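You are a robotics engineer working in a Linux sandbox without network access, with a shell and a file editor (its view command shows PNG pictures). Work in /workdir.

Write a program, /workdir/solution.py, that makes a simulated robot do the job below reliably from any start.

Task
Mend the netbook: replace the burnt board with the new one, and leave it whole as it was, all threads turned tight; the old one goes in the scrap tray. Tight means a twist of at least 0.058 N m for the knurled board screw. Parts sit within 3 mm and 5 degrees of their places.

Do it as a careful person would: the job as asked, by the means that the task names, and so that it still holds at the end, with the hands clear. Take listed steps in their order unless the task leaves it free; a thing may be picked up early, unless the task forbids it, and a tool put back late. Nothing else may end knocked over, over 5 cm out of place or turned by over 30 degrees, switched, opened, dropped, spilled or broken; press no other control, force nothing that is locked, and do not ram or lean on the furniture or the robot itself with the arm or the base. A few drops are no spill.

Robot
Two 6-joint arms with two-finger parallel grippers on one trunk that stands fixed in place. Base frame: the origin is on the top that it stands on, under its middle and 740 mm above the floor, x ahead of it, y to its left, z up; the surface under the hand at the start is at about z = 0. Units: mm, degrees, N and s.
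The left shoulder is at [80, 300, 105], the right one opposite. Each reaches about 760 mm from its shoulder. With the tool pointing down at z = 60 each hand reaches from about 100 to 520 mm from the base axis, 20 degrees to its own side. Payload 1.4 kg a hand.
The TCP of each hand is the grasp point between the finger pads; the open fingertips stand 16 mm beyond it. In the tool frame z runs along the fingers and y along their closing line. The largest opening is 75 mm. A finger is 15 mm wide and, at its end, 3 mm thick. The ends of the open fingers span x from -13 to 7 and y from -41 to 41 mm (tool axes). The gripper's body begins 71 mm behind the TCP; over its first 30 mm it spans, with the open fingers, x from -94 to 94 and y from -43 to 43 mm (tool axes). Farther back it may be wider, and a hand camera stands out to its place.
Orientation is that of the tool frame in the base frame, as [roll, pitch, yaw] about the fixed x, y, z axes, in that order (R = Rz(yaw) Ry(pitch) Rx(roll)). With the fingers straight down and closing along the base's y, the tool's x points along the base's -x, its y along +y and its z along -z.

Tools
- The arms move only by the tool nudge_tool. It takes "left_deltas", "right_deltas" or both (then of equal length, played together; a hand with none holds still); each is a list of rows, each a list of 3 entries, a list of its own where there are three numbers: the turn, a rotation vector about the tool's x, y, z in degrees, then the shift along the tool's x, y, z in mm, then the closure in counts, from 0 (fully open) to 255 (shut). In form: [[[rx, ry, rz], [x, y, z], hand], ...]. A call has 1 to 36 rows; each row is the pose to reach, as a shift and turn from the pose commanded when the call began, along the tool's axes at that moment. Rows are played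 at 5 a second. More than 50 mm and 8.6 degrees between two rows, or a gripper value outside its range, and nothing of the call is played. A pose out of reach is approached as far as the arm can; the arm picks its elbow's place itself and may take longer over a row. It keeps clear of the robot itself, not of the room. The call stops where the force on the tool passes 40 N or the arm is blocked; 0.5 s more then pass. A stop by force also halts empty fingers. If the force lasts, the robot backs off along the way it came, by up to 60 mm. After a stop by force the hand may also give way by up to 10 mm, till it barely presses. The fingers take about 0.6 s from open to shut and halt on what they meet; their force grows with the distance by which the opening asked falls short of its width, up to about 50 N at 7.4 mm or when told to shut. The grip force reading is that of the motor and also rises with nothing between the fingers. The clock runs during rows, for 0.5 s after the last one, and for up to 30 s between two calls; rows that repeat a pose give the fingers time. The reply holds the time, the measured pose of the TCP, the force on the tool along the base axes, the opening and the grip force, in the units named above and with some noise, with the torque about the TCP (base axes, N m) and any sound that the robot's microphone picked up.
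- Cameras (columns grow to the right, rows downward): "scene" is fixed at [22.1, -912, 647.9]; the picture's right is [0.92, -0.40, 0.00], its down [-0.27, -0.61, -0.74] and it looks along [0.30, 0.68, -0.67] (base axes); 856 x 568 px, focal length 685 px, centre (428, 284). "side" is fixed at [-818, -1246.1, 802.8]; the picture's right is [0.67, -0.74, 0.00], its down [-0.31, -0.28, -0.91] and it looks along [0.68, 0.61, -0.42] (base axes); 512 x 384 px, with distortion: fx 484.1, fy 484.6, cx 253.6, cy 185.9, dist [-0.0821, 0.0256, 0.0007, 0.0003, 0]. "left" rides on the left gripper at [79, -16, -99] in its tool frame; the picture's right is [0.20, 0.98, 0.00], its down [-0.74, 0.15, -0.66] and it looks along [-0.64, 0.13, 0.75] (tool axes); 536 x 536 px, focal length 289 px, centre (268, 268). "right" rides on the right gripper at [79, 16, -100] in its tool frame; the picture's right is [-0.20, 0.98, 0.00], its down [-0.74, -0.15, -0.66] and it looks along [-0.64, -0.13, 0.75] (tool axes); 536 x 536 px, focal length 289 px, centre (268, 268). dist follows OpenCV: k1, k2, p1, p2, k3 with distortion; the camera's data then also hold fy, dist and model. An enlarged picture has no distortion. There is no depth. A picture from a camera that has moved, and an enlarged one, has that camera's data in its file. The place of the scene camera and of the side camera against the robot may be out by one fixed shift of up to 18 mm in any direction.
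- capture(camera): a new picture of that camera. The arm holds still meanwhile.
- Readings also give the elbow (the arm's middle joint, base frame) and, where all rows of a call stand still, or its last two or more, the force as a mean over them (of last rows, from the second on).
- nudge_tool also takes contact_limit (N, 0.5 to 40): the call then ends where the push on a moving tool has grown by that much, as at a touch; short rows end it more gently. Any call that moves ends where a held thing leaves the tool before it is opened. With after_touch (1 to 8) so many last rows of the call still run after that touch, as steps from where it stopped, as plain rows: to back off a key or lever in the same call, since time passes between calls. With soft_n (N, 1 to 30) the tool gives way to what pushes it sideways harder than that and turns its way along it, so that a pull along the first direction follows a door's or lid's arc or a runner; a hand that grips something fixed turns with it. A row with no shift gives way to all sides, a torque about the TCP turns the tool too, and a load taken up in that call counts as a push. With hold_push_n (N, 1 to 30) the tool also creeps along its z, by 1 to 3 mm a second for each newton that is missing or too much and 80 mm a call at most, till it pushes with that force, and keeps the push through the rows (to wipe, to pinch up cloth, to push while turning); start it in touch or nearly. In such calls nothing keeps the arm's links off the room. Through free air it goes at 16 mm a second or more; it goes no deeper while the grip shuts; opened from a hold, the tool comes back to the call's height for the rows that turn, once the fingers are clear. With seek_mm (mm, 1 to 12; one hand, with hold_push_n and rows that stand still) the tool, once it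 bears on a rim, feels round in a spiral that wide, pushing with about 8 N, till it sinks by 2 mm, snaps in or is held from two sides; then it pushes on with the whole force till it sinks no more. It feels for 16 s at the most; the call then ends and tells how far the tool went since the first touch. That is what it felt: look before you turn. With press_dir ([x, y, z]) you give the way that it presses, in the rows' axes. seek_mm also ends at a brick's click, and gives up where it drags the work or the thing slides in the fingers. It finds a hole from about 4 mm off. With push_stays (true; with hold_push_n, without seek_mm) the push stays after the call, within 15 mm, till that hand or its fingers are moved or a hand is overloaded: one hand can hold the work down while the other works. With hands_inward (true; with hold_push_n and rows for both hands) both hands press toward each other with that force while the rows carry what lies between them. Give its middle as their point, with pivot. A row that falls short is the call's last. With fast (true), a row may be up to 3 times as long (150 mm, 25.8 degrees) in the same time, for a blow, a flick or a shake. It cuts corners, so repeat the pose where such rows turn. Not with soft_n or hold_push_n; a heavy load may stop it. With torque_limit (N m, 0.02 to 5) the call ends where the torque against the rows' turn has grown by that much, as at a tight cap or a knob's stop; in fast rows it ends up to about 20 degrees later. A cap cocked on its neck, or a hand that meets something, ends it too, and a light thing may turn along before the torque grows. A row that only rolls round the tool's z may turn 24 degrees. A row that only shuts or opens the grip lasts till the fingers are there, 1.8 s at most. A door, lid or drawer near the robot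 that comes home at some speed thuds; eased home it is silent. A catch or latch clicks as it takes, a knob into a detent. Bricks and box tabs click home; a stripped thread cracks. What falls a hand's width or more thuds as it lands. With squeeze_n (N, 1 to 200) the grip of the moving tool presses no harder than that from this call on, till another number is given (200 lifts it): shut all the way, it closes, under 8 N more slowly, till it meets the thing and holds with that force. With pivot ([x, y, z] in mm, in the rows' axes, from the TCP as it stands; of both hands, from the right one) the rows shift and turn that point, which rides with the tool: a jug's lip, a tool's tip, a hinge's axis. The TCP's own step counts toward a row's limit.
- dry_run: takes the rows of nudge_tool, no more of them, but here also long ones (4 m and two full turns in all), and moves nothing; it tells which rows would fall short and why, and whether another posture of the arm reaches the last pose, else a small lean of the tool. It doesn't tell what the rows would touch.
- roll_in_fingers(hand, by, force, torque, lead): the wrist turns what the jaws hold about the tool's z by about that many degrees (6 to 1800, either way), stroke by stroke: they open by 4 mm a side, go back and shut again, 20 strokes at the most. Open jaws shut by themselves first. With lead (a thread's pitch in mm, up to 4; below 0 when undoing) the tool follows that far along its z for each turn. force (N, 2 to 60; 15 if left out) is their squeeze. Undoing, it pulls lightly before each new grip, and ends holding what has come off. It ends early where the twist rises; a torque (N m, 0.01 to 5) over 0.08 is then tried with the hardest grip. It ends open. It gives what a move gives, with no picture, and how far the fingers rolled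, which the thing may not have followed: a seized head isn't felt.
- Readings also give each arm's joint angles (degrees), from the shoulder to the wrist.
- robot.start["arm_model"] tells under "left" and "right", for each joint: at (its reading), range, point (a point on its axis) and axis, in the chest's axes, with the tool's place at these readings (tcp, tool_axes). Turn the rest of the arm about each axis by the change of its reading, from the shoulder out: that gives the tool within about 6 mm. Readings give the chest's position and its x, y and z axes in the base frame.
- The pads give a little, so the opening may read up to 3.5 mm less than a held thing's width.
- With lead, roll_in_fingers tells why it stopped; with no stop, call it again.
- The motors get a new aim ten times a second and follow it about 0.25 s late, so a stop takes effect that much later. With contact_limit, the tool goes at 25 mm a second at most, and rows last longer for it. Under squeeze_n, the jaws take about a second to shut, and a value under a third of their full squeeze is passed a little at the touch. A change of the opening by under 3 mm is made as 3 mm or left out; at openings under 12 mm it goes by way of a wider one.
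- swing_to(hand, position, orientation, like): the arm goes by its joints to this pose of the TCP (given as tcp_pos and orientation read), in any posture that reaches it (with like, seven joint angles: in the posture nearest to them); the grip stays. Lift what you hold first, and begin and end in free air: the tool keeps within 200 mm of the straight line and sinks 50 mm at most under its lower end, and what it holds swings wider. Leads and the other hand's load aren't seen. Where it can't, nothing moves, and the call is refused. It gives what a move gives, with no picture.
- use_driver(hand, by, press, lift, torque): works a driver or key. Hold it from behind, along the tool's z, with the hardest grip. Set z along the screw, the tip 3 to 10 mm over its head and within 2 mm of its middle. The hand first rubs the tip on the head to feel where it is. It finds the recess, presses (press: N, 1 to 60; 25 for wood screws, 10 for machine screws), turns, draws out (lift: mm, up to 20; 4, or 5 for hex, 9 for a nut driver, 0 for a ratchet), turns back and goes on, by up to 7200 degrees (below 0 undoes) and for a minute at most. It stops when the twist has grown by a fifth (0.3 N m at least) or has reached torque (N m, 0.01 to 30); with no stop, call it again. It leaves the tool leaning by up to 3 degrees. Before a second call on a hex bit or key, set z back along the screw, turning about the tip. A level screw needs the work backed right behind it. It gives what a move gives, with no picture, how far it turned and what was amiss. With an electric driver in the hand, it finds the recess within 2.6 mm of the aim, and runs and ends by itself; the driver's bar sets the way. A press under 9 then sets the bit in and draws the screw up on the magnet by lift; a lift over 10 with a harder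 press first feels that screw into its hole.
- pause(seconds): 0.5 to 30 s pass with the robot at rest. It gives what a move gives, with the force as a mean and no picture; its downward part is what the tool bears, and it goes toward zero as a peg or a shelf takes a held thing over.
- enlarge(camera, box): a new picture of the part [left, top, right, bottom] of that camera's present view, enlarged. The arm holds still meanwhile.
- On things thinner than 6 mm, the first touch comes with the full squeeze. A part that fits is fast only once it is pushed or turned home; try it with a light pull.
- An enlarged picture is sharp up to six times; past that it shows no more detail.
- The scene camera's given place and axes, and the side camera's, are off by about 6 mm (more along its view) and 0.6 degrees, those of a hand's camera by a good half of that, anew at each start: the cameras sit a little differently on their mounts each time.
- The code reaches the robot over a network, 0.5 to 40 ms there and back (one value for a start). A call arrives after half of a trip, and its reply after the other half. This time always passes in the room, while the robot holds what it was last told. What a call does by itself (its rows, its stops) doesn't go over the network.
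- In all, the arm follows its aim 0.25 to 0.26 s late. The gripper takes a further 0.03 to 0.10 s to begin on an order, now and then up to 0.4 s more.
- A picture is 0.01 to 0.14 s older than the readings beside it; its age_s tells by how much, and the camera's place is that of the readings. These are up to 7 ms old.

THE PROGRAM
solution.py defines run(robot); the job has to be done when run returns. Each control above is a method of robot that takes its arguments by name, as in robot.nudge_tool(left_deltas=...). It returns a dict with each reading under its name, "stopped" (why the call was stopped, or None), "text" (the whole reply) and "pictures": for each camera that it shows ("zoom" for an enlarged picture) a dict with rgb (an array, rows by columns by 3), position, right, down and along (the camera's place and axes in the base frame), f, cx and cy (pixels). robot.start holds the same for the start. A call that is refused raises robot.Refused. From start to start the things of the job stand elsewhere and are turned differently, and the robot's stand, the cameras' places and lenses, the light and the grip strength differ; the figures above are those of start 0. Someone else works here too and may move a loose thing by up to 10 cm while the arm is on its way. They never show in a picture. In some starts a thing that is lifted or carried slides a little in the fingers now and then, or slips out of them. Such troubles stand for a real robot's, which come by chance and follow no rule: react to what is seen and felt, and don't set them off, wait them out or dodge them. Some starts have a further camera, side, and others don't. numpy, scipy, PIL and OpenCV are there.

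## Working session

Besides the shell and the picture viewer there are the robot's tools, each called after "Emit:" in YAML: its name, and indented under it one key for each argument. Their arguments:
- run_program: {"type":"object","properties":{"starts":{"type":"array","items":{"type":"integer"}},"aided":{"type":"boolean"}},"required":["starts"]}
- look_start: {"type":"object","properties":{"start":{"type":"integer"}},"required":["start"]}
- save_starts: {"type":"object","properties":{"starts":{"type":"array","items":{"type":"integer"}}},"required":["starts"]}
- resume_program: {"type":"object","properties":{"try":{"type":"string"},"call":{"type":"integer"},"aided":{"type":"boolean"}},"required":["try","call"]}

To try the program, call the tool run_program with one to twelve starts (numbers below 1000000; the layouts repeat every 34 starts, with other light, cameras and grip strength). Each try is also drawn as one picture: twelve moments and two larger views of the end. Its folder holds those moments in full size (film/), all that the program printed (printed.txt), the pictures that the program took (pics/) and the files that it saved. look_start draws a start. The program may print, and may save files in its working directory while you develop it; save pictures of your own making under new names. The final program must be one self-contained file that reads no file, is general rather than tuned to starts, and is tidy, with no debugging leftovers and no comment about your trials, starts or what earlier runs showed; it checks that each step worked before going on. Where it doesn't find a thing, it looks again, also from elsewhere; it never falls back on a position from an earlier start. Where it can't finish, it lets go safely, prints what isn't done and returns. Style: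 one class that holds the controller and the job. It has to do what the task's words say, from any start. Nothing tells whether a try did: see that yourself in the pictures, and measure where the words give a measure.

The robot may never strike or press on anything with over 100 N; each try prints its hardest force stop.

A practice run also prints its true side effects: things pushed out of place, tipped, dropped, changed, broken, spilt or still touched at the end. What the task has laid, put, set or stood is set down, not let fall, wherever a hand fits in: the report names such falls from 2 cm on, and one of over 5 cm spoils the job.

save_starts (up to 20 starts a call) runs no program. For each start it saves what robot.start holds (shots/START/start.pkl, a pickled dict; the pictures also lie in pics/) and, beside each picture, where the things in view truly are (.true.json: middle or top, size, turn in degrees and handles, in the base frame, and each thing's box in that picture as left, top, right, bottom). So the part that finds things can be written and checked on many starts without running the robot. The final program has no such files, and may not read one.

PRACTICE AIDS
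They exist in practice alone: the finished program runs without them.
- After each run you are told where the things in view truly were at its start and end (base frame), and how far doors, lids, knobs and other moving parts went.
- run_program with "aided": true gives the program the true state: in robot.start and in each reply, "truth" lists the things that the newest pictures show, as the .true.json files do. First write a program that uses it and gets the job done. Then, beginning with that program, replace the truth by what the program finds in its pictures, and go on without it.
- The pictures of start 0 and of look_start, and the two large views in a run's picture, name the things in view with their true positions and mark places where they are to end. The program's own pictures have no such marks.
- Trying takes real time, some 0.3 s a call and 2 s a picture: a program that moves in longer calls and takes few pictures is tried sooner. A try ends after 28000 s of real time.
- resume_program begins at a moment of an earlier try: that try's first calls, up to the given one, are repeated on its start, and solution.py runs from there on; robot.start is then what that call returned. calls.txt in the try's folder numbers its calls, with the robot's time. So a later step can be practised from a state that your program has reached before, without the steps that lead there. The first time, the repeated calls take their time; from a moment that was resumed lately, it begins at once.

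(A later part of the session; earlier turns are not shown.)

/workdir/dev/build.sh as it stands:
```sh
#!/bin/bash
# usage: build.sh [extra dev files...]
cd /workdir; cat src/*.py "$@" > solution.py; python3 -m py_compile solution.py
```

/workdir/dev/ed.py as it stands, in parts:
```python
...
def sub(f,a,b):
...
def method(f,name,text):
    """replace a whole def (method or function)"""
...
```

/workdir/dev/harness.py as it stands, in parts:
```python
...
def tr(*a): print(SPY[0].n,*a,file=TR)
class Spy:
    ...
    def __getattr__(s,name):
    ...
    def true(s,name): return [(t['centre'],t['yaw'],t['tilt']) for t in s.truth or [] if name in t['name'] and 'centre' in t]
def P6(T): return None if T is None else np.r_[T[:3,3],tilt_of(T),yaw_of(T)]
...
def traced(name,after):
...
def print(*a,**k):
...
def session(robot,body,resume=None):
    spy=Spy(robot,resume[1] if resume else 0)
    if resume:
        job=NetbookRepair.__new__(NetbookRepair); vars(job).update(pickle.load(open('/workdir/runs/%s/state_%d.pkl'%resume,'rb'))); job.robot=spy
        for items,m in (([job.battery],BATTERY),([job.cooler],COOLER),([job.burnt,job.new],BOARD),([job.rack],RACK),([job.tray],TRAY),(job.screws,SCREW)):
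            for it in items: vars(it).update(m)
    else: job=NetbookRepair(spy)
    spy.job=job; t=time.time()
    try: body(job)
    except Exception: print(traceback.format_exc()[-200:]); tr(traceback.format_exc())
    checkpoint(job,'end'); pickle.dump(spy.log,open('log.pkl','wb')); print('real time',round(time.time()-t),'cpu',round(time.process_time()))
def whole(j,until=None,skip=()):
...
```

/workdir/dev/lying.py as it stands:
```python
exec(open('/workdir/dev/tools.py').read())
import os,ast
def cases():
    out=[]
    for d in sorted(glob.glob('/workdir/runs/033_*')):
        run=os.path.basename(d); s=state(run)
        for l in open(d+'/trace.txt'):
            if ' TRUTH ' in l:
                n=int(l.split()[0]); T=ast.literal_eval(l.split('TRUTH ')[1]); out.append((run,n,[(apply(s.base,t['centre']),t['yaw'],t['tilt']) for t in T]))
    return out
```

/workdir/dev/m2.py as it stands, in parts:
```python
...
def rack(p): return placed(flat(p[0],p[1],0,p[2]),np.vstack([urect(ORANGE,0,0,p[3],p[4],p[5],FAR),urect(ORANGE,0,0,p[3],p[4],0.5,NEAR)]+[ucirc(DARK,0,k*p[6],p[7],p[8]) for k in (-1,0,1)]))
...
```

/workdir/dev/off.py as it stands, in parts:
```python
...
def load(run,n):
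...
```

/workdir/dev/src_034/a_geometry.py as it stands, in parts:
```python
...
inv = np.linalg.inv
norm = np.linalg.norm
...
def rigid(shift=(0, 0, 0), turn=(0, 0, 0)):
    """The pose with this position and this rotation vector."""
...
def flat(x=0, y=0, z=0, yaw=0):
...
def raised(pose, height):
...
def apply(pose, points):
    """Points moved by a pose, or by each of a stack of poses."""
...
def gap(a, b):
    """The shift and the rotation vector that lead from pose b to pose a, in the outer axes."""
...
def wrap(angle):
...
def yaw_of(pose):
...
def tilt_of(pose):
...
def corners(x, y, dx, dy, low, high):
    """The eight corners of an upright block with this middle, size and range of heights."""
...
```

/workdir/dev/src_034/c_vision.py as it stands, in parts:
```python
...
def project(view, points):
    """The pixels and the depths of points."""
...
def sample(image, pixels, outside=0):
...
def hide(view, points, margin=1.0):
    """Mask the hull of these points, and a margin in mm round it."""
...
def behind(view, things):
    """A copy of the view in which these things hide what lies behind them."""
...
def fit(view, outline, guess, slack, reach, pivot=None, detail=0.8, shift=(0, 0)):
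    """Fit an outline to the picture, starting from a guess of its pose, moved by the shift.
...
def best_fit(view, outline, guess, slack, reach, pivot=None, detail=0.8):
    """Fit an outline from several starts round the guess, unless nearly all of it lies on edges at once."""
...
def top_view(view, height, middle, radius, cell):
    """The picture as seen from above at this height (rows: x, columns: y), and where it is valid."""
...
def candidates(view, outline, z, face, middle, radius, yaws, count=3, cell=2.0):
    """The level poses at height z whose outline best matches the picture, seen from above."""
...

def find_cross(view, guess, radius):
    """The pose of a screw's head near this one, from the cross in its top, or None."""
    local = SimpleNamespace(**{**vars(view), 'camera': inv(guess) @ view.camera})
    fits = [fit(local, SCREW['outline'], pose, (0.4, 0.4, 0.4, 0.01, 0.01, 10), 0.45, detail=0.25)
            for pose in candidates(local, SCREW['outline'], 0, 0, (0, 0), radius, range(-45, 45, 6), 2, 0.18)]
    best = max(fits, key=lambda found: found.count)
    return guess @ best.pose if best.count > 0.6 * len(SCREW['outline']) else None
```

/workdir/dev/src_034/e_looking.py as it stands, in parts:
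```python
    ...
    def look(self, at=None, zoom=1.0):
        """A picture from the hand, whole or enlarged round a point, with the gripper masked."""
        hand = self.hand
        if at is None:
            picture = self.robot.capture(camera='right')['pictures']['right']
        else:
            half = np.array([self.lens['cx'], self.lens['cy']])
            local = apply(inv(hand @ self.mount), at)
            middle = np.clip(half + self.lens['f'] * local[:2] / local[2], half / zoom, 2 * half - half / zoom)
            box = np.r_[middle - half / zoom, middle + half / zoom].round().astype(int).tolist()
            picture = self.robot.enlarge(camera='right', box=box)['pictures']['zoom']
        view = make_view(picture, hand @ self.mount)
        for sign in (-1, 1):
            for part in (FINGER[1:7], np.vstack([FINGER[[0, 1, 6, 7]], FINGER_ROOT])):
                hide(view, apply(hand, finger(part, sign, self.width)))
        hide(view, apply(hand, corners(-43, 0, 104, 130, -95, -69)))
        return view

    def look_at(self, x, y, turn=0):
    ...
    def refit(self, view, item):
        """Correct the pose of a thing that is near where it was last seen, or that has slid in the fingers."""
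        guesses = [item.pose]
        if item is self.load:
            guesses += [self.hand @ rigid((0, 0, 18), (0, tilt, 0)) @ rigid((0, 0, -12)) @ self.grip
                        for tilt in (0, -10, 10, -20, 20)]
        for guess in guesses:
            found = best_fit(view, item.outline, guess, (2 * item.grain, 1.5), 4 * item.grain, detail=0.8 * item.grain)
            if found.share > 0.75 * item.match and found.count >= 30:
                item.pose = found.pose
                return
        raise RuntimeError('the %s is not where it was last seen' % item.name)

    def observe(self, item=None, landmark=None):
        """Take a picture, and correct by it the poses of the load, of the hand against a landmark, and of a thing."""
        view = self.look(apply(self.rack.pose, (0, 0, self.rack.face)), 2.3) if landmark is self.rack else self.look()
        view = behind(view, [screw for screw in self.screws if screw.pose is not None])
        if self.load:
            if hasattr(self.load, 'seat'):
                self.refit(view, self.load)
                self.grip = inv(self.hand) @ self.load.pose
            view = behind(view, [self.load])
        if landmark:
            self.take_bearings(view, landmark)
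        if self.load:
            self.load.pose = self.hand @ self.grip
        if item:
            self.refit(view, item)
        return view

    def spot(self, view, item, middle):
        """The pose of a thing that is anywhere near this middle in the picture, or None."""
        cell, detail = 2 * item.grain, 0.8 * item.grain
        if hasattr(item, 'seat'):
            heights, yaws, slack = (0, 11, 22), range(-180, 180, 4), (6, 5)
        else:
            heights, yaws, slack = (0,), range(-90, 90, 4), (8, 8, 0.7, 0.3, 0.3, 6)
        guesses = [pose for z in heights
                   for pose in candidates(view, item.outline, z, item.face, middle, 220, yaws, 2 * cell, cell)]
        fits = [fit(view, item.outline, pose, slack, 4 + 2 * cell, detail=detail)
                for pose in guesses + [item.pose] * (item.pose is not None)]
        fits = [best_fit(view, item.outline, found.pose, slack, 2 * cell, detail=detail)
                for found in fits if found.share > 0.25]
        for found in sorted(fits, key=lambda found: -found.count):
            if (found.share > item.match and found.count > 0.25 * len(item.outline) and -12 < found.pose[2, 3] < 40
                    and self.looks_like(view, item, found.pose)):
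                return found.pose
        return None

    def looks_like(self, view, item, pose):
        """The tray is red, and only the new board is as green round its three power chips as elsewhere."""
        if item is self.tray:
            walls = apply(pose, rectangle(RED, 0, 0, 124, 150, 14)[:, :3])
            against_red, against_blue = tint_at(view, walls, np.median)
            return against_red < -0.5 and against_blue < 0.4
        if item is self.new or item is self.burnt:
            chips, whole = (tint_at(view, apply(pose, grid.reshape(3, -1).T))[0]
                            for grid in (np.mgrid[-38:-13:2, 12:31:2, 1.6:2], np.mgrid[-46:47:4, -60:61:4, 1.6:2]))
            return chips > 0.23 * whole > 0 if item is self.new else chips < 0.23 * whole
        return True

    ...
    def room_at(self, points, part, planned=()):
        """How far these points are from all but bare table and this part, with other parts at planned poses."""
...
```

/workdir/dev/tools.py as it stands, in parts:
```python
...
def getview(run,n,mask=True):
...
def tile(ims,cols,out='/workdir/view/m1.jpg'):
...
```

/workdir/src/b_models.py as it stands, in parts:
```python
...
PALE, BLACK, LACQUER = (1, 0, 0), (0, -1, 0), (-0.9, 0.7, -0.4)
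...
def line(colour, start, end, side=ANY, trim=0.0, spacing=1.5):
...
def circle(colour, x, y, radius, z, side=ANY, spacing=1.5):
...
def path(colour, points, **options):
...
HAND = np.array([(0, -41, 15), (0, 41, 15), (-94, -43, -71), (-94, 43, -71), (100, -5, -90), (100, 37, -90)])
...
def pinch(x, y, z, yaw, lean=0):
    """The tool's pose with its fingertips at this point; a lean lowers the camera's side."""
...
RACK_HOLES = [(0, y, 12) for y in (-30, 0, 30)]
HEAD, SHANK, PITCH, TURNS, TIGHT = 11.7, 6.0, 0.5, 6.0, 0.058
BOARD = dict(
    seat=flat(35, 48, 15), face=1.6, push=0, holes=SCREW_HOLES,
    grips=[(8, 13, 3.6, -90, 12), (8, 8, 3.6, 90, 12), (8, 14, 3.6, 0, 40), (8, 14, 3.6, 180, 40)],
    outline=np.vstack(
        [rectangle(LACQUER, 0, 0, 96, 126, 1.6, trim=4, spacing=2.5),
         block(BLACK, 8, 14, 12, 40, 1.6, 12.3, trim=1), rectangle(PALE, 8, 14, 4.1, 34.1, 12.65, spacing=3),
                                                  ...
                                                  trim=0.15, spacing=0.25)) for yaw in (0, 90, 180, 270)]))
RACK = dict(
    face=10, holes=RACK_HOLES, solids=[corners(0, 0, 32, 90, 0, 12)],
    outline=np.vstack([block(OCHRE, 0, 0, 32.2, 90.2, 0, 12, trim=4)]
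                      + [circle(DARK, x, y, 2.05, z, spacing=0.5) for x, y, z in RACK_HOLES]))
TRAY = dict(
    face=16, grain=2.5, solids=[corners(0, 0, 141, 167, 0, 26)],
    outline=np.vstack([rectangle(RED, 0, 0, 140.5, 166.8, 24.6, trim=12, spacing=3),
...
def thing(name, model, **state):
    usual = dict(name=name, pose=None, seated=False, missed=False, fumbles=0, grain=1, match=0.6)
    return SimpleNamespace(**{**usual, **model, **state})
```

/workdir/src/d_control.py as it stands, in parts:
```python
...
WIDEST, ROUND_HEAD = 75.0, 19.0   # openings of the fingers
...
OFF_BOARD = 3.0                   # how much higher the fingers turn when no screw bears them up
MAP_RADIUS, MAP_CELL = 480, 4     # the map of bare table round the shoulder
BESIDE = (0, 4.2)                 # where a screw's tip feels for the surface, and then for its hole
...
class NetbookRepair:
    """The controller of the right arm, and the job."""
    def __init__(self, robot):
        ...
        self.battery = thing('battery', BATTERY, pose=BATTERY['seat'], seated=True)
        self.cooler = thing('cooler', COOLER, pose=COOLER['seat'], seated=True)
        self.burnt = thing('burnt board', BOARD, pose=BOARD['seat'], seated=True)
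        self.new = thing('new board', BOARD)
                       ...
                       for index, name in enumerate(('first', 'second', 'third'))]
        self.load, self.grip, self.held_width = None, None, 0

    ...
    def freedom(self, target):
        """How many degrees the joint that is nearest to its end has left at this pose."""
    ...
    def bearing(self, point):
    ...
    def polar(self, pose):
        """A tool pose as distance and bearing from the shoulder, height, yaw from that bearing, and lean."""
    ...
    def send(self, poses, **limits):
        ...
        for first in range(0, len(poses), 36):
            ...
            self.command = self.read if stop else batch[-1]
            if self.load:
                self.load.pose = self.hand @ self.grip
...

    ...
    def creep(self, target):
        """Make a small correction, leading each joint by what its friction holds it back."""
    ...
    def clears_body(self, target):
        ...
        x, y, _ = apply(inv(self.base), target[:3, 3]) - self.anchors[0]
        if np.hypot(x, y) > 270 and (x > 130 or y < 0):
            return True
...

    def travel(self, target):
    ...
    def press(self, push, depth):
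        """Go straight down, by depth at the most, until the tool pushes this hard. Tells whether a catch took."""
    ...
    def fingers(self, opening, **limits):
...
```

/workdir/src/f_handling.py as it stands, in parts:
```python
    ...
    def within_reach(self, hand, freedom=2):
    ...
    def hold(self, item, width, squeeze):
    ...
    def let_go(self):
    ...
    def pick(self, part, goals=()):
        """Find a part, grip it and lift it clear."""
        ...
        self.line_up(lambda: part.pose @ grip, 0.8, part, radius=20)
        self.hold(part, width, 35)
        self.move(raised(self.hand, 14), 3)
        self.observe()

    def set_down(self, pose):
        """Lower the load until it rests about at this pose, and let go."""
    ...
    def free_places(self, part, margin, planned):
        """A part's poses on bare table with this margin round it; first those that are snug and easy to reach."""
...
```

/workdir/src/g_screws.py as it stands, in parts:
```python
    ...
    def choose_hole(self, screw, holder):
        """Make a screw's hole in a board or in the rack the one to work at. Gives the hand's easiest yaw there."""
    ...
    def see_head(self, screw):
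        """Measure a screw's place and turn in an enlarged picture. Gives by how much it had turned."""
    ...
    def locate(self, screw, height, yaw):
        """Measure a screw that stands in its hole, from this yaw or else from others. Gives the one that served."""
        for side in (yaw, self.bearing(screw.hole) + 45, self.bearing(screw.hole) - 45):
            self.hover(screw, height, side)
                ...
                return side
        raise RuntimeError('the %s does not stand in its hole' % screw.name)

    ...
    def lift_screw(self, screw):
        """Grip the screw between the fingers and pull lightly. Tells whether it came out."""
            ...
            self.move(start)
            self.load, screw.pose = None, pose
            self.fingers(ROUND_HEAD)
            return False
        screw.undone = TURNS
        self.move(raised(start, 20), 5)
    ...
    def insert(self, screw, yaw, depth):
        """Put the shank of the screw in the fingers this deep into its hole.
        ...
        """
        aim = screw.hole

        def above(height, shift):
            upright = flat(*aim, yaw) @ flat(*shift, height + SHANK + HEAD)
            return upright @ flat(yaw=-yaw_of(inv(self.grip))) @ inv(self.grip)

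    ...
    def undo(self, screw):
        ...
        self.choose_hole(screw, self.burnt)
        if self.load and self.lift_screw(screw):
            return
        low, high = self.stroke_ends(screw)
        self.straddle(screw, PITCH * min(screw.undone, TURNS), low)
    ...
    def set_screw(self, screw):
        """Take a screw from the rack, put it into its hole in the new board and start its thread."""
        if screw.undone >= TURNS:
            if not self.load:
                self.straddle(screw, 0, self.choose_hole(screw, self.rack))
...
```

View /workdir/view/m1.jpg

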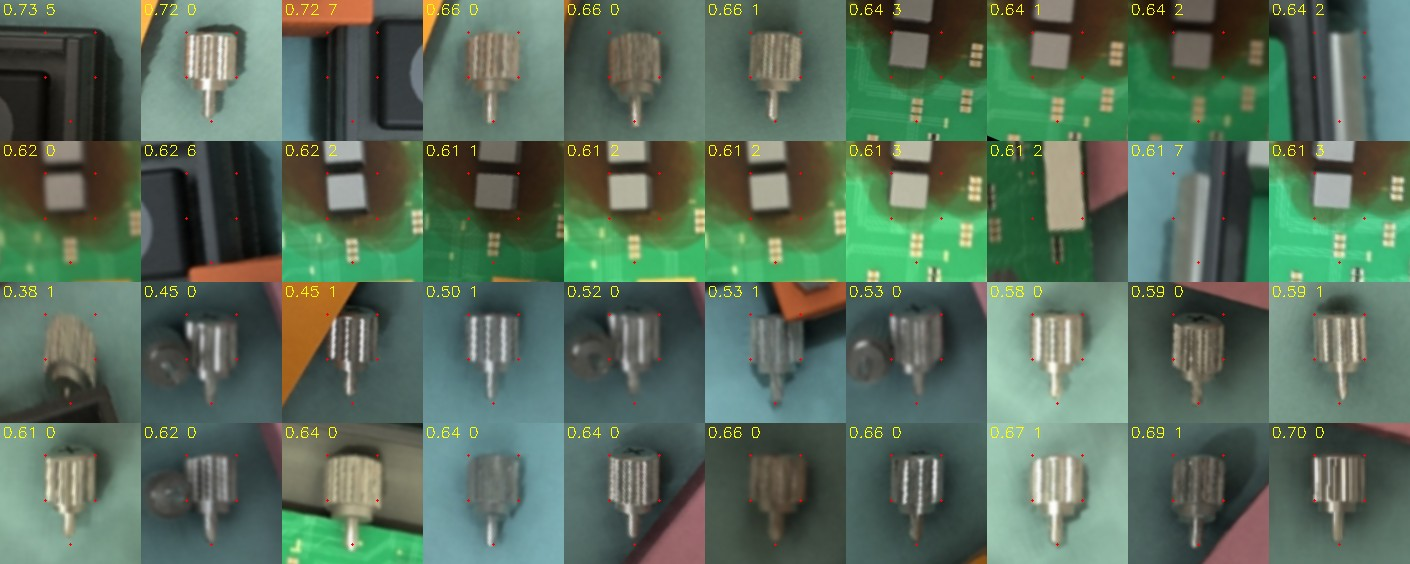

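```bash
cd /workdir; cat > dev/r4.py <<'E'
__name__='x'; exec(open('/workdir/dev/prof.py').read())
C=cases()
def ribbed(view,pose,floor=.01):
    grid=np.mgrid[-13:3.1:.5,-4:4.1:.5,5:6].T   # 1,y,x,3
    shade=np.log(sample(view.image,project(view,apply(pose,grid[0]))[0]).mean(axis=2)+10)
    across,along=np.abs(np.gradient(shade))
    g=(across-along)/(across+along+floor)
    return g[:,-12:].mean(axis=1), g[:,:10].mean()
for name,k in (('0_1.3_0.6',0),('-1_1.0_0.7',-1)):
  R=pickle.load(open('/tmp/prof_%s.pkl'%name,'rb')); X=[]
  allT={}
  for run,n,T in C: allT.setdefault(run,[]).extend(t[0] for t in T)
  for i,((run,n,T),r) in enumerate(zip(C,R)):
    v=getview(run,n+k)
    for kd,s,rank,pose in r:
        if kd=='bad' and min(norm(c[:2]-pose[:2,3]) for c in allT[run])<22: continue
        a,b=ribbed(v,pose); X.append((i,kd,s,a.mean(),np.median(a),b,rank))
  for label,f in (('share',lambda x:x[2]),('rib',lambda x:x[3]),('rib-',lambda x:x[3]-max(x[5],0)),('med-',lambda x:x[4]-max(x[5],0)),('sum',lambda x:x[2]+x[3]-max(x[5],0)),('prod',lambda x:x[2]*(x[3]-max(x[5],0)))):
    good=[max(f(x) for x in X if x[0]==i and x[1]=='good') for i in range(72) if any(x[0]==i and x[1]=='good' for x in X)]
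    bad=[max([f(x) for x in X if x[0]==i and x[1]=='bad']+[-1]) for i in range(72)]
    print(name,label,np.percentile(good,[0,5,10,25,50]),np.percentile(bad,[50,75,90,95,100]))
E
python3 dev/r4.py
```

```text
0_1.3_0.6 share [0.38 0.45 0.5  0.58 0.66] [0.5  0.59 0.62 0.64 0.73]
0_1.3_0.6 rib [0.19 0.24 0.25 0.32 0.38] [0.16 0.36 0.53 0.58 0.63]
0_1.3_0.6 rib- [-0.04  0.17  0.23  0.3   0.37] [0.08 0.18 0.27 0.35 0.45]
0_1.3_0.6 med- [0.02 0.15 0.18 0.32 0.4 ] [0.08 0.18 0.32 0.38 0.59]
0_1.3_0.6 sum [0.56 0.64 0.74 0.97 1.05] [0.51 0.61 0.72 0.89 1.16]
0_1.3_0.6 prod [-0.03  0.07  0.12  0.2   0.24] [0.03 0.07 0.13 0.16 0.31]
-1_1.0_0.7 share [0.44 0.56 0.56 0.64 0.72] [0.53 0.61 0.66 0.7  0.72]
-1_1.0_0.7 rib [0.01 0.1  0.12 0.22 0.33] [0.34 0.48 0.53 0.58 0.66]
-1_1.0_0.7 rib- [-0.06  0.08  0.11  0.19  0.29] [0.14 0.34 0.41 0.48 0.57]
-1_1.0_0.7 med- [-0.01  0.07  0.13  0.19  0.31] [0.17 0.36 0.5  0.56 0.71]
-1_1.0_0.7 sum [0.61 0.66 0.72 0.89 1.02] [0.63 0.79 0.96 1.01 1.13]
-1_1.0_0.7 prod [-0.03  0.04  0.07  0.09  0.23] [0.06 0.15 0.22 0.25 0.31]
```

```bash
cd /workdir; cat > dev/r5.py <<'E'
exec(open('/workdir/dev/lying.py').read())
def find_lying(view, height, middle, radius, cell=0.6, texture=True, R=11.5, eps=.01,count=1):
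    image, valid = top_view(view, height, middle, radius, cell)
    looks = np.log(image + 10)
    if texture: looks = np.dstack([looks, cv2.blur(np.abs(cv2.Laplacian(looks[..., 0], -1)), (3, 3))])
    x, y = np.mgrid[-R:R+.01:cell, -R:R+.01:cell]; x-=x.mean(); y-=y.mean()
    disc = (np.hypot(x, y) < R) / np.sum(np.hypot(x, y) < R)
    mean = cv2.filter2D(looks, -1, disc); n=looks.shape[2]
    spread = np.stack([cv2.filter2D(looks * looks[..., [k]], -1, disc) - mean * mean[..., [k]] for k in range(n)], axis=-1)
    weights = inv(spread + eps**2 * np.eye(n)) * (cv2.filter2D(valid * 1.0, -1, disc) > 0.999)[..., None, None]
    scores = []
    for yaw in range(0, 360, 8):
        along, across = np.tensordot(flat(yaw=-yaw)[:2, :2], [x, y], 1)
        shape = np.clip((np.select([along < -8.5, along < 0.5, along < 3.2, along < 9.2], [-1, 5.2, 3.1, 1.3], -1) - np.abs(across))/cell+.5,0,1)
        shape = shape - np.sum(shape * disc)
        likeness = cv2.filter2D(looks, -1, shape * disc)
        scores.append(np.einsum('ija,ijab,ijb->ij', likeness, weights, likeness) / np.sum(shape ** 2 * disc))
    return np.array(scores)
def job(a):
    (run,n,T),k,kw=a; cell=kw.get('cell',.6)
    v=getview(run,n+k); v2=getview(run,n)
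    ray=v2.camera[:3,:3]@np.r_[(np.array([268,268])-v2.centre)/v2.f,1]; mid=(v.camera[:3,3]+ray*(12-v.camera[2,3])/ray[2])[:2]
    S=find_lying(v,12,mid,80,**kw); s=S.max(0)
    I,J=np.indices(s.shape); mask=np.ones(s.shape,bool); good=None
    def pose(m):
        i,j=np.unravel_index((s*m).argmax(),s.shape); return s[i,j],flat(mid[0]-80+i*cell,mid[1]-80+j*cell,7,8*S[:,i,j].argmax())@flat(-4)
    for c,y,t in allT[run]:
        p=v.camera[:3,3]+(c-v.camera[:3,3])*(12-v.camera[2,3])/(c[2]-v.camera[2,3]); ij=(p[:2]-mid+80)/cell
        m=np.hypot(I-ij[0],J-ij[1])*cell<17; mask&=~m
        if norm(p[:2]-mid)<15 and 60<t<120: good=pose(m)
    return good,pose(mask)
C=cases(); allT={}
for run,n,T in C: allT.setdefault(run,[]).extend(T)
if __name__=='__main__':
  from multiprocessing import Pool
  cv2.setNumThreads(1)
  for i,(k,kw) in enumerate(((0,{}),(0,dict(texture=False)),(-1,{}),(-1,dict(texture=False)),(-1,dict(cell=.9)),(-1,dict(cell=.9,R=13)))):
    with Pool() as P: R=P.map(job,[(c,k,kw) for c in C])
    print(k,kw,np.percentile([g[0] for g,b in R if g],[0,5,10,25,50]),np.percentile([b[0] for g,b in R],[50,75,90,95,100]),sum(g[0]>b[0] for g,b in R if g))
    pickle.dump(R,open('/tmp/r5_%d.pkl'%i,'wb'))
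E
time python3 dev/r5.py
```

```text
0 {} [0.47 0.62 0.63 0.68 0.79] [0.66 0.68 0.78 0.88 0.9 ] 48
0 {'texture': False} [0.46 0.54 0.57 0.64 0.74] [0.64 0.66 0.77 0.88 0.89] 44
-1 {} [0.51 0.6  0.64 0.68 0.76] [0.67 0.69 0.79 0.84 0.88] 49
-1 {'texture': False} [0.48 0.54 0.6  0.66 0.74] [0.65 0.69 0.76 0.84 0.88] 48
-1 {'cell': 0.9} [0.53 0.62 0.64 0.7  0.79] [0.69 0.72 0.74 0.82 0.91] 45
-1 {'cell': 0.9, 'R': 13} [0.51 0.59 0.63 0.69 0.77] [0.7  0.71 0.79 0.85 0.88] 44
real	3m7.907s
user	6m2.375s
sys	0m6.982s
```

```bash
cd /workdir; cat > dev/r4.py <<'E'
__name__='x'; exec(open('/workdir/dev/prof.py').read())
C=cases()
def feats(view,pose,floor=.01):
    x,y,z=grid=np.mgrid[-9:16.1:.5,-8.5:8.6:.5,5:6][...,0]
    im=np.log(sample(view.image,project(view,apply(pose,np.moveaxis(grid,0,2)))[0])+10)
    shape=np.abs(y)<np.select([x<-4.5,x<4.5,x<7.2,x<13.2],[-1,5.2,3.1,1.3],-1)
    along,across=np.abs(np.gradient(im[...,0]))
    g=(across-along)/(across+along+floor)
    rib=g[(abs(x)<3.1)&(abs(y)<4.1)].mean(); out=g[(x<-6.4)&(abs(y)<4.1)].mean()
    A=np.c_[im.reshape(-1,3),cv2.blur(across,(3,3)).ravel(),np.ones(x.size)]
    r2=1-np.linalg.lstsq(A,shape.ravel()*1.,rcond=None)[1].sum()/shape.var()/x.size
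    c=np.corrcoef((im@(1.3,-.8,0)).ravel(),shape.ravel())[0,1]
    c2=np.corrcoef(cv2.blur(g,(3,3)).ravel(),shape.ravel())[0,1]
    return rib,out,r2,c,c2
for name,k in (('0_1.3_0.6',0),('-1_1.0_0.7',-1)):
  R=pickle.load(open('/tmp/prof_%s.pkl'%name,'rb')); X=[]
  allT={}
  for run,n,T in C: allT.setdefault(run,[]).extend(t[0] for t in T)
  for i,((run,n,T),r) in enumerate(zip(C,R)):
    v=getview(run,n+k)
    for kd,s,rank,pose in r:
        if kd=='bad' and min(norm(c[:2]-pose[:2,3]) for c in allT[run])<30: continue
        X.append(SimpleNamespace(i=i,kd=kd,s=s,pose=pose,**dict(zip('rib out r2 c c2'.split(),feats(v,pose)))))
  for label in ('x.s','x.r2','x.c','x.c2','x.s+x.r2','x.s+x.r2+x.rib','x.s+x.c+x.rib','x.s+x.c+x.c2','x.c+x.c2','x.s+x.r2+x.c2'):
    f=eval('lambda x:'+label)
    good=[max(f(x) for x in X if x.i==i and x.kd=='good') for i in range(72) if any(x.i==i and x.kd=='good' for x in X)]
    bad=[max([f(x) for x in X if x.i==i and x.kd=='bad']+[-1]) for i in range(72)]
    print(name,label,np.percentile(good,[0,5,10,25,50]),np.percentile(bad,[50,75,90,95,100]),np.mean(np.array(good)>max(bad)))
E
python3 dev/r4.py 2>&1 | grep -v Warn
```

```text
0_1.3_0.6 x.s [0.38 0.45 0.5  0.58 0.66] [0.5  0.58 0.62 0.64 0.73] 0.21666666666666667
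0_1.3_0.6 x.r2 [0.48 0.58 0.6  0.66 0.77] [0.37 0.45 0.62 0.63 0.66] 0.75
0_1.3_0.6 x.c [0.18 0.27 0.46 0.55 0.77] [0.57 0.59 0.76 0.76 0.77] 0.4666666666666667
0_1.3_0.6 x.c2 [0.08 0.18 0.2  0.27 0.36] [0.23 0.3  0.35 0.37 0.42] 0.2833333333333333
0_1.3_0.6 x.s+x.r2 [0.99 1.02 1.15 1.27 1.41] [0.83 0.93 1.02 1.07 1.13] 0.9
0_1.3_0.6 x.s+x.r2+x.rib [1.2  1.28 1.43 1.68 1.81] [0.95 1.14 1.24 1.38 1.57] 0.85
0_1.3_0.6 x.s+x.c+x.rib [1.01 1.24 1.28 1.56 1.78] [1.12 1.28 1.35 1.43 1.7 ] 0.55
0_1.3_0.6 x.s+x.c+x.c2 [0.96 1.14 1.27 1.55 1.75] [1.11 1.18 1.25 1.3  1.39] 0.8833333333333333
0_1.3_0.6 x.c+x.c2 [0.39 0.68 0.76 0.9  1.08] [0.77 0.82 0.86 0.89 0.96] 0.6166666666666667
0_1.3_0.6 x.s+x.r2+x.c2 [1.15 1.39 1.46 1.65 1.76] [0.93 1.02 1.08 1.11 1.24] 0.9666666666666667
-1_1.0_0.7 x.s [0.44 0.56 0.56 0.64 0.72] [0.53 0.61 0.66 0.7  0.72] 0.40350877192982454
-1_1.0_0.7 x.r2 [0.34 0.59 0.63 0.67 0.75] [0.37 0.41 0.63 0.64 0.69] 0.6666666666666666
-1_1.0_0.7 x.c [0.27 0.42 0.5  0.58 0.81] [0.56 0.59 0.76 0.77 0.78] 0.5614035087719298
-1_1.0_0.7 x.c2 [0.   0.05 0.08 0.15 0.27] [0.19 0.29 0.35 0.39 0.57] 0.0
-1_1.0_0.7 x.s+x.r2 [0.78 1.23 1.27 1.33 1.43] [0.9  0.99 1.06 1.11 1.17] 0.9824561403508771
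-1_1.0_0.7 x.s+x.r2+x.rib [0.96 1.33 1.44 1.59 1.76] [1.12 1.3  1.45 1.49 1.67] 0.6666666666666666
-1_1.0_0.7 x.s+x.c+x.rib [1.16 1.23 1.35 1.51 1.76] [1.26 1.47 1.61 1.65 1.88] 0.3508771929824561
-1_1.0_0.7 x.s+x.c+x.c2 [1.01 1.31 1.35 1.46 1.78] [1.17 1.23 1.3  1.33 1.49] 0.7368421052631579
-1_1.0_0.7 x.c+x.c2 [0.36 0.62 0.69 0.8  1.02] [0.73 0.81 0.87 0.89 0.99] 0.543859649122807
-1_1.0_0.7 x.s+x.r2+x.c2 [0.97 1.33 1.44 1.57 1.74] [0.99 1.07 1.14 1.2  1.37] 0.9298245614035088
```

```bash
cd /workdir; cat dev/off.py; cat > dev/r6.py <<'E'
exec(open('/workdir/dev/off.py').read())
import os
for d in sorted(glob.glob('runs/036_*'))+sorted(glob.glob('runs/035_*'))[:6]:
    r=os.path.basename(d); j=load(r,400)
    h=apply(j.rack.pose,RACK_HOLES[1]); b=j.bearing(h)
    ok=[y for y in range(-180,180,10) if min(j.freedom(pinch(*h[:2],z,b+y,-40)) for z in (14,60))>2]
    print(r,'rad %.0f bear %.0f rackyaw-b %.0f'%(norm(h[:2]-j.shoulder),b,wrap(yaw_of(j.rack.pose)-b)),''.join('#' if y in ok else '.' for y in range(-180,180,10)))
for rad in range(200,460,40):
    p=j.shoulder+rad*flat(yaw=30)[:2,0]
    print(rad,''.join('#' if min(j.freedom(pinch(*p,z,30+y,40)) for z in (1,60))>2 else '.' for y in range(-180,180,10)),''.join('#' if min(j.freedom(pinch(*p,z,30+y,0)) for z in (1,60))>2 else '.' for y in range(-180,180,10)))
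E
python3 dev/r6.py
```

```text
import pickle,glob
for f in sorted(glob.glob('/workdir/src/*.py')): pass
exec(''.join(open(f).read() for f in sorted(glob.glob('/workdir/src/*.py'))))
np.set_printoptions(precision=2,suppress=True,linewidth=200)
def load(run,n):
    j=NetbookRepair.__new__(NetbookRepair); vars(j).update(pickle.load(open('/workdir/runs/%s/state_%d.pkl'%(run,n),'rb'))); j.clears_body=lambda t:True; return jTraceback (most recent call last):
  File "/workdir/dev/r6.py", line 4, in <module>
    r=os.path.basename(d); j=load(r,400)
                             ~~~~^^^^^^^
  File "<string>", line 6, in load
FileNotFoundError: [Errno 2] No such file or directory: '/workdir/runs/036_start1/state_400.pkl'
```

```bash
cd /workdir; sed -i "s|j=load(r,400)|j=load(r,max(n for n in (int(p.split('_')[-1][:-4]) for p in glob.glob(d+'/state_*')) if n<450))|" dev/r6.py; python3 dev/r6.py
```

```text
036_start1 rad 350 bear 59 rackyaw-b -59 .....######...............######....
036_start10 rad 385 bear 51 rackyaw-b -51 .....#####.................#####....
036_start13 rad 394 bear 49 rackyaw-b -50 .....#####.................####.....
036_start15 rad 352 bear 58 rackyaw-b -59 .....#####.................#####....
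036_start18 rad 376 bear 52 rackyaw-b -52 .....#####.................#####....
036_start19 rad 348 bear 60 rackyaw-b -60 .....######...............######....
036_start25 rad 388 bear 50 rackyaw-b -50 .....#####.................#####....
036_start27 rad 344 bear 46 rackyaw-b -46 .....#####.................#####....
036_start28 rad 371 bear 52 rackyaw-b -53 .....#####.................#####....
036_start3 rad 305 bear 41 rackyaw-b -41 ....#######...............######....
036_start33 rad 375 bear 52 rackyaw-b -53 .....#####.................#####....
036_start8 rad 240 bear 57 rackyaw-b -58 ....########.............########...
035_start20 rad 386 bear 51 rackyaw-b -51 .....#####.................#####....
035_start21 rad 335 bear 48 rackyaw-b -48 .....######...............######....
035_start22 rad 324 bear 37 rackyaw-b -37 .....#####.................#####....
035_start23 rad 297 bear 56 rackyaw-b -56 .....#######.............########...
035_start24 rad 361 bear 55 rackyaw-b -55 .....######...............######....
035_start25 rad 387 bear 50 rackyaw-b -50 .....#####.................#####....
200 ..........#################......... ......#########################.....
240 .........###################........ ......#########################.....
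280 .........###################........ ......#########################.....
320 .........###################........ ......#########################.....
360 .........###################........ ......#########################.....
400 .........###################........ ......########################......
440 ..........#################......... ......######.............#####......
```

```bash
cd /workdir; cp -r src dev/src_036b; python3 - <<'E'
exec(open('/workdir/dev/ed.py').read())
sub('b','''RACK = dict(
    face=10,''','''PROFILE = [(-4.5, 4.5, 5, 0.8), (4.5, 7.2, 3, 0.5), (7.2, 13.2, 1.25, 0.4)]
FALLEN = dict(
    face=5, grain=0.35, match=0.53, heights=(0, 10.4, 16.6), yaws=range(-180, 180, 10), slack=(2, 2, 0.5, 0.1, 0.1, 10),
    head=rigid((-4.5, 0, 5), (0, -90, 0)), grips=[(0, 0, 4, 0, 10), (0, 0, 4, 180, 10)],
    outline=np.vstack([line(PALE, *[(end, side * radius, 5), (start, side * radius, 5)][::side], trim=0.5, spacing=step)
                       for start, end, radius, step in PROFILE for side in (1, -1)]
                      + [line(PALE, (x, y, 5), (x, -y, 5), spacing=0.5) for x, y in ((-4.5, 3), (13.2, -0.8))]),
    solids=[corners(4.35, 0, 17.7, 10, 0, 10)])
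LEVEL = dict(heights=(0,), yaws=range(-90, 90, 4), slack=(8, 8, 0.7, 0.3, 0.3, 6))
RACK = dict(
    LEVEL, face=10,''')
sub('b','''TRAY = dict(
    face=16,''','''TRAY = dict(
    LEVEL, face=16,''')
sub('b','''    usual = dict(name=name, pose=None, seated=False, missed=False, fumbles=0, grain=1, match=0.6)
''','''    usual = dict(name=name, pose=None, seated=False, missed=False, fumbles=0, grain=1, match=0.6,
                 heights=(0, 11, 22), yaws=range(-180, 180, 4), slack=(6, 5))
''')
sub('c','''def find_cross(''','''def stands_out(view, pose):
    """How much of the silhouette of a screw that lies at this pose is told by colour and roughness (0 to 1)."""
    x, y, _ = grid = np.mgrid[-9:16.1:0.5, -8.5:8.6:0.5, 5:6][..., 0]
    colours = np.log(sample(view.image, project(view, apply(pose, np.moveaxis(grid, 0, 2)))[0]) + 10)
    roughness = cv2.blur(np.abs(np.gradient(colours[..., 0], axis=1)), (3, 3))
    shape = sum((x >= start) & (x < end) & (np.abs(y) <= radius) for start, end, radius, _ in PROFILE).ravel()
    signs = np.dstack([colours, roughness, np.ones_like(x)]).reshape(x.size, -1)
    return np.var(signs @ np.linalg.lstsq(signs, shape, rcond=None)[0]) / np.var(shape)


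def find_cross(''')
method('e','spot','''    def spot(self, view, item, middle):
        """The pose of a thing that is anywhere near this middle in the picture, or None."""
        cell, detail = 2 * item.grain, 0.8 * item.grain
        guesses = [pose for z in item.heights for pose in
                   candidates(view, item.outline, z, item.face, middle, 220, item.yaws, max(4, 2 * cell), cell)]
        fits = [fit(view, item.outline, pose, item.slack, min(4 * cell, 14), detail=detail)
                for pose in guesses + [item.pose] * (item.pose is not None)]
        fits = [best_fit(view, item.outline, found.pose, item.slack, 2 * cell, detail=detail)
                for found in fits if found.share > 0.25]
        for found in sorted(fits, key=lambda found: -found.count):
            if (found.share > item.match and found.count > 0.25 * len(item.outline) and -12 < found.pose[2, 3] < 40
                    and self.looks_like(view, item, found.pose)):
                return found.pose
        return None
''')
sub('e','''        if item is self.tray:
            walls''','''        if item is self.fallen:
            on_board = np.all(np.abs(pose[:2, 3] - self.new.seat[:2, 3]) < (48, 63))
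            in_case = np.all(np.abs(pose[:2, 3]) < (90, 130))
            return abs(pose[2, 3] - item.heights[sum([on_board, in_case])]) < 3 and stands_out(view, pose) > 0.58
        if item is self.tray:
            walls''')
sub('d','''        self.load, self.grip, self.held_width''','''        self.fallen = thing('fallen screw', FALLEN)
        self.load, self.grip, self.held_width''')
E
cat > dev/r7.py <<'E'
exec(open('/workdir/dev/lying.py').read()); exec(open('/workdir/dev/off.py').read())
C=cases(); allT={}
for run,n,T in C: allT.setdefault(run,[]).extend(T)
def job(c):
    run,n,T=c
    j=NetbookRepair.__new__(NetbookRepair); j.fallen=thing('f',FALLEN); j.new=thing('n',BOARD)
    v=getview(run,n-1); v2=getview(run,n)
    ray=v2.camera[:3,:3]@np.r_[(np.array([268,268])-v2.centre)/v2.f,1]; mid=(v.camera[:3,3]+ray*(12-v.camera[2,3])/ray[2])[:2]
    t=time.time(); p=j.spot(v,j.fallen,mid); t=time.time()-t
    tilt=min(T,key=lambda a:norm(a[0][:2]-mid))[2] if T else None
    if p is None: return run,n,None,tilt,t
    near=min(allT[run],key=lambda a:norm(a[0]-apply(p,(4.3,0,5))))
    return run,n,np.r_[apply(inv(p),near[0]),near[2],fit(v,j.fallen.outline,p,(.1,.1),.5,detail=.28).share,stands_out(v,p)],p,t
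if __name__=='__main__':
  from multiprocessing import Pool
  cv2.setNumThreads(1)
  with Pool() as P: R=P.map(job,C)
  pickle.dump(R,open('/tmp/r7.pkl','wb'))
  print('none',[(r[0][-1],r[1],r[3]) for r in R if r[2] is None])
  G=np.array([r[2] for r in R if r[2] is not None and norm(r[2][:3])<20]); print(len(G),np.percentile(G,[5,50,95],axis=0),np.mean([r[4] for r in R]))
  for r in R:
    if r[2] is not None and norm(r[2][:3])>=20: print(r[:3],r[3][:3,3])
E
time python3 dev/r7.py
```

```text
none [('2', 338, 56), ('2', 343, 56), ('4', 323, 90), ('6', 360, 180)]
66 [[ -5.51 -11.24   3.31  90.     0.62   0.6 ]
 [  2.96  -1.07   6.82  90.     0.75   0.77]
 [ 11.48  16.63   8.6  107.     0.86   0.86]] 1.6405610111024644
('033_start4', 335, array([ 4.77, 19.54,  3.17, 90.  ,  0.82,  0.82])) [ -8.27 202.83   0.07]
('033_start4', 347, array([15.49, 16.62,  3.2 , 90.  ,  0.77,  0.77])) [ -8.41 251.23   0.04]
real	1m0.768s
user	1m54.584s
sys	0m4.936s
```

```bash
cd /workdir; cat > dev/r4.py <<'E'
exec(open('/workdir/dev/lying.py').read())
R=[r for r in pickle.load(open('/tmp/r7.pkl','rb')) if r[2] is not None]; R.sort(key=lambda r:-norm(r[2][:2]-(3,0))); ims=[]
for run,n,g,pose,t in R[:20]:
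    v=getview(run,n); v.camera=inv(pose)@getview(run,n-1).camera
    v1=getview(run,n-1); v1.camera=v.camera
    im=np.ascontiguousarray(top_view(v1,5,(3,0),14,.25)[0][...,::-1]).astype(np.uint8)
    for x,y in ((-4.5,5),(-4.5,-5),(4.5,5),(4.5,-5),(13.2,0)): cv2.circle(im,(int(56+4*y),int(44+4*x)),1,(0,0,255),-1)
    ims.append(im)
tile(ims,10)
E
python3 dev/r4.py
```

```text
(no output)
```

View /workdir/view/m1.jpg

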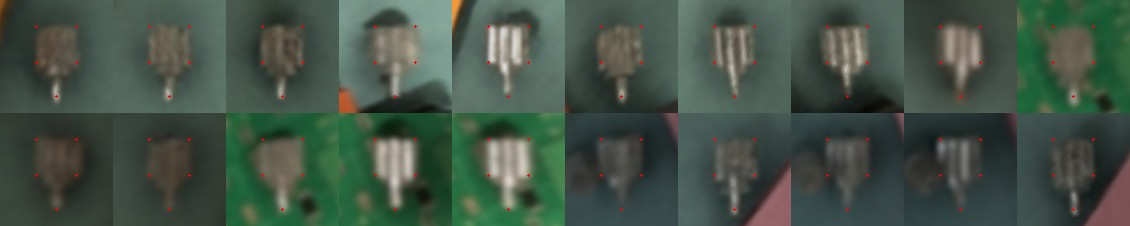

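```bash
cd /workdir; python3 - <<'E'
exec(open('/workdir/dev/ed.py').read())
sub('d','''MAP_RADIUS, MAP_CELL = 480''','''SLANT = 40.0                      # how far the hand can lean either way with its fingertips at the table
MAP_RADIUS, MAP_CELL = 480''')
sub('d','''        if np.hypot(x, y) > 270 and (x > 130 or y < 0):''','''        if np.hypot(x, y) > 270 and (x > 130 or y < 0) and self.polar(target)[5] < 30:''')
sub('e','''        hide(view, apply(hand, corners(-43, 0, 104, 130, -95, -69)))
        return view
''','''        hide(view, apply(hand, corners(-43, 0, 104, 130, -95, -69)))
        return behind(view, [screw for screw in self.screws if screw.pose is not None])
''')
sub('e','''        view = behind(view, [screw for screw in self.screws if screw.pose is not None])
        if self.load:''','''        if self.load:''')
sub('e','with the gripper masked','with the gripper and the screws masked')
sub('e','''        if item is self.load:
            guesses +=''','''        if item is self.fallen:
            guesses = candidates(view, item.outline, item.pose[2, 3], item.face, item.pose[:2, 3], 12,
                                 yaw_of(item.pose) + np.arange(-30, 31, 10), 1, 2 * item.grain)
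        elif item is self.load:
            guesses +=''')
sub('f','''        self.hold(part, width, 35)
''','''        if part is self.fallen:
            self.press(1, 8)
        self.hold(part, width, 35)
''')
sub('g','''        for side in (yaw, self.bearing''','''        last_seen, self.fallen.pose = screw.pose, None
        for side in (yaw, self.bearing''')
sub('g','''        raise RuntimeError('the %s does not stand in its hole' % screw.name)''','''        screw.pose = None
        if screw.undone > TURNS - 1:
            self.fallen.pose, screw.undone = last_seen, TURNS
        raise RuntimeError('the %s does not stand in its hole' % screw.name)''')
sub('g','''        aim = screw.hole

        def above(height, shift):
            upright = flat(*aim, yaw) @ flat(*shift, height + SHANK + HEAD)
''','''        aim, tilt = screw.hole, min(0, SLANT - tilt_of(self.grip))

        def above(height, shift):
            upright = flat(*aim, yaw) @ rigid((*shift, height), (0, tilt, 0)) @ flat(z=SHANK + HEAD)
''')
sub('g','''        if self.load and self.lift_screw(screw):
            return
        low, high''','''        if self.fallen.pose is not None or self.load and self.lift_screw(screw):
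            return
        low, high''')
method('g','store','''    def recover(self, screw):
        """Pick up a fallen screw, lay it on the bare table, and grip it aslant so that the hand can turn it upright."""
        fallen, aslant = self.fallen, pinch(0, 0, 3, 0, SLANT)
        if not self.load:
            self.pick(fallen)
        for pose in self.free_places(fallen, 15, ()):
            if (self.room_at(apply(pose @ aslant, HAND[4:]), fallen).min() > 0
                    and self.within_reach(pose @ aslant, 6) and self.within_reach(pose @ inv(self.grip), 6)):
                break
        else:
            raise RuntimeError('there is no free place for the %s' % screw.name)
        self.travel(raised(pose @ inv(self.grip), 25))
        self.set_down(pose)
        self.fingers(ROUND_HEAD + 6)
        self.travel(raised(fallen.pose @ aslant, 20))
        for height in (10, 0, 0):
            screw.pose = head = fallen.pose @ fallen.head
            try:
                self.see_head(screw)
                fallen.pose = rigid(gap(screw.pose, head)[:3]) @ fallen.pose
            finally:
                screw.pose = None
            self.creep(raised(fallen.pose @ aslant, height))
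        self.press(1, 3)
        screw.pose = fallen.pose @ fallen.head
        self.hold(screw, 10, 45)
        self.see_head(screw)

    def store(self, screw):
        """Stand the screw that the fingers hold, or that they lost, in the rack."""
        if self.fallen.pose is not None and self.load is not screw:
            self.recover(screw)
        yaw = self.choose_hole(screw, self.rack)
        if self.load:
            sides = [side for side in (yaw + 110, yaw - 100) if tilt_of(self.grip) > 20
                     and self.within_reach(pinch(*screw.hole, side, -SLANT))]
            self.insert(screw, (sides + [yaw])[0], SHANK)
            self.let_go()
        self.locate(screw, 0, yaw)
''')
sub('g','''        if screw.undone >= TURNS:
            if not self.load:''','''        if self.fallen.pose is not None:
            self.store(screw)
        if screw.undone >= TURNS:
            if not self.load:''')
E
cat > dev/x_drop2.py <<'E'
def inject_screw(j,p=1.0):
    """dev only: let screws fall on their way"""
    rng=np.random.default_rng(); spy=j.robot; done=set()
    plain=Spy.__getattr__(spy,'nudge_tool')
    def nudge_tool(right_deltas,**k):
        rows=right_deltas; step=len(getattr(j,'done',[]))
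        if any(j.load is s for s in j.screws) and len(rows)>=8 and norm(rows[-1][1])>100 and step not in done:
            done.add(step)
            if rng.random()<p:
                n=int(rng.integers(4,min(len(rows)-1,14))); rows=[list(r) for r in rows[:n+1]]
                for r in rows[-2:]: r[2]=int(255*(1-(j.width+9)/75))
                plain(right_deltas=rows); tr('INJECT drop',j.load.name)
                r=dict(plain(right_deltas=[[[0,0,0],[0,0,0],255]])); r['stopped']='dropped'; return r
        return plain(right_deltas=rows,**k)
    spy.nudge_tool=nudge_tool
traced('find',lambda j,p,a,r,f:(a[0].name,P6(a[0].pose),'calls',SPY[0].n-p.n))
traced('recover',lambda j,p,a,r,f:('grip',P6(j.grip),j.robot.true('screw')))
traced('insert',lambda j,p,a,r,f:('calls',SPY[0].n-p.n,j.robot.true('screw')))
E
cat > dev/x3.py <<'E'
def run(robot): session(robot,lambda j:(inject_screw(j),whole(j,'storing the third')))
E
sed -i "s/(job.screws,SCREW))/(job.screws,SCREW),([job.fallen],FALLEN))/" dev/harness.py
dev/build.sh dev/harness.py dev/x_drop2.py dev/x3.py; awk 'length>120' src/*.py
```

```text
(no output)
```

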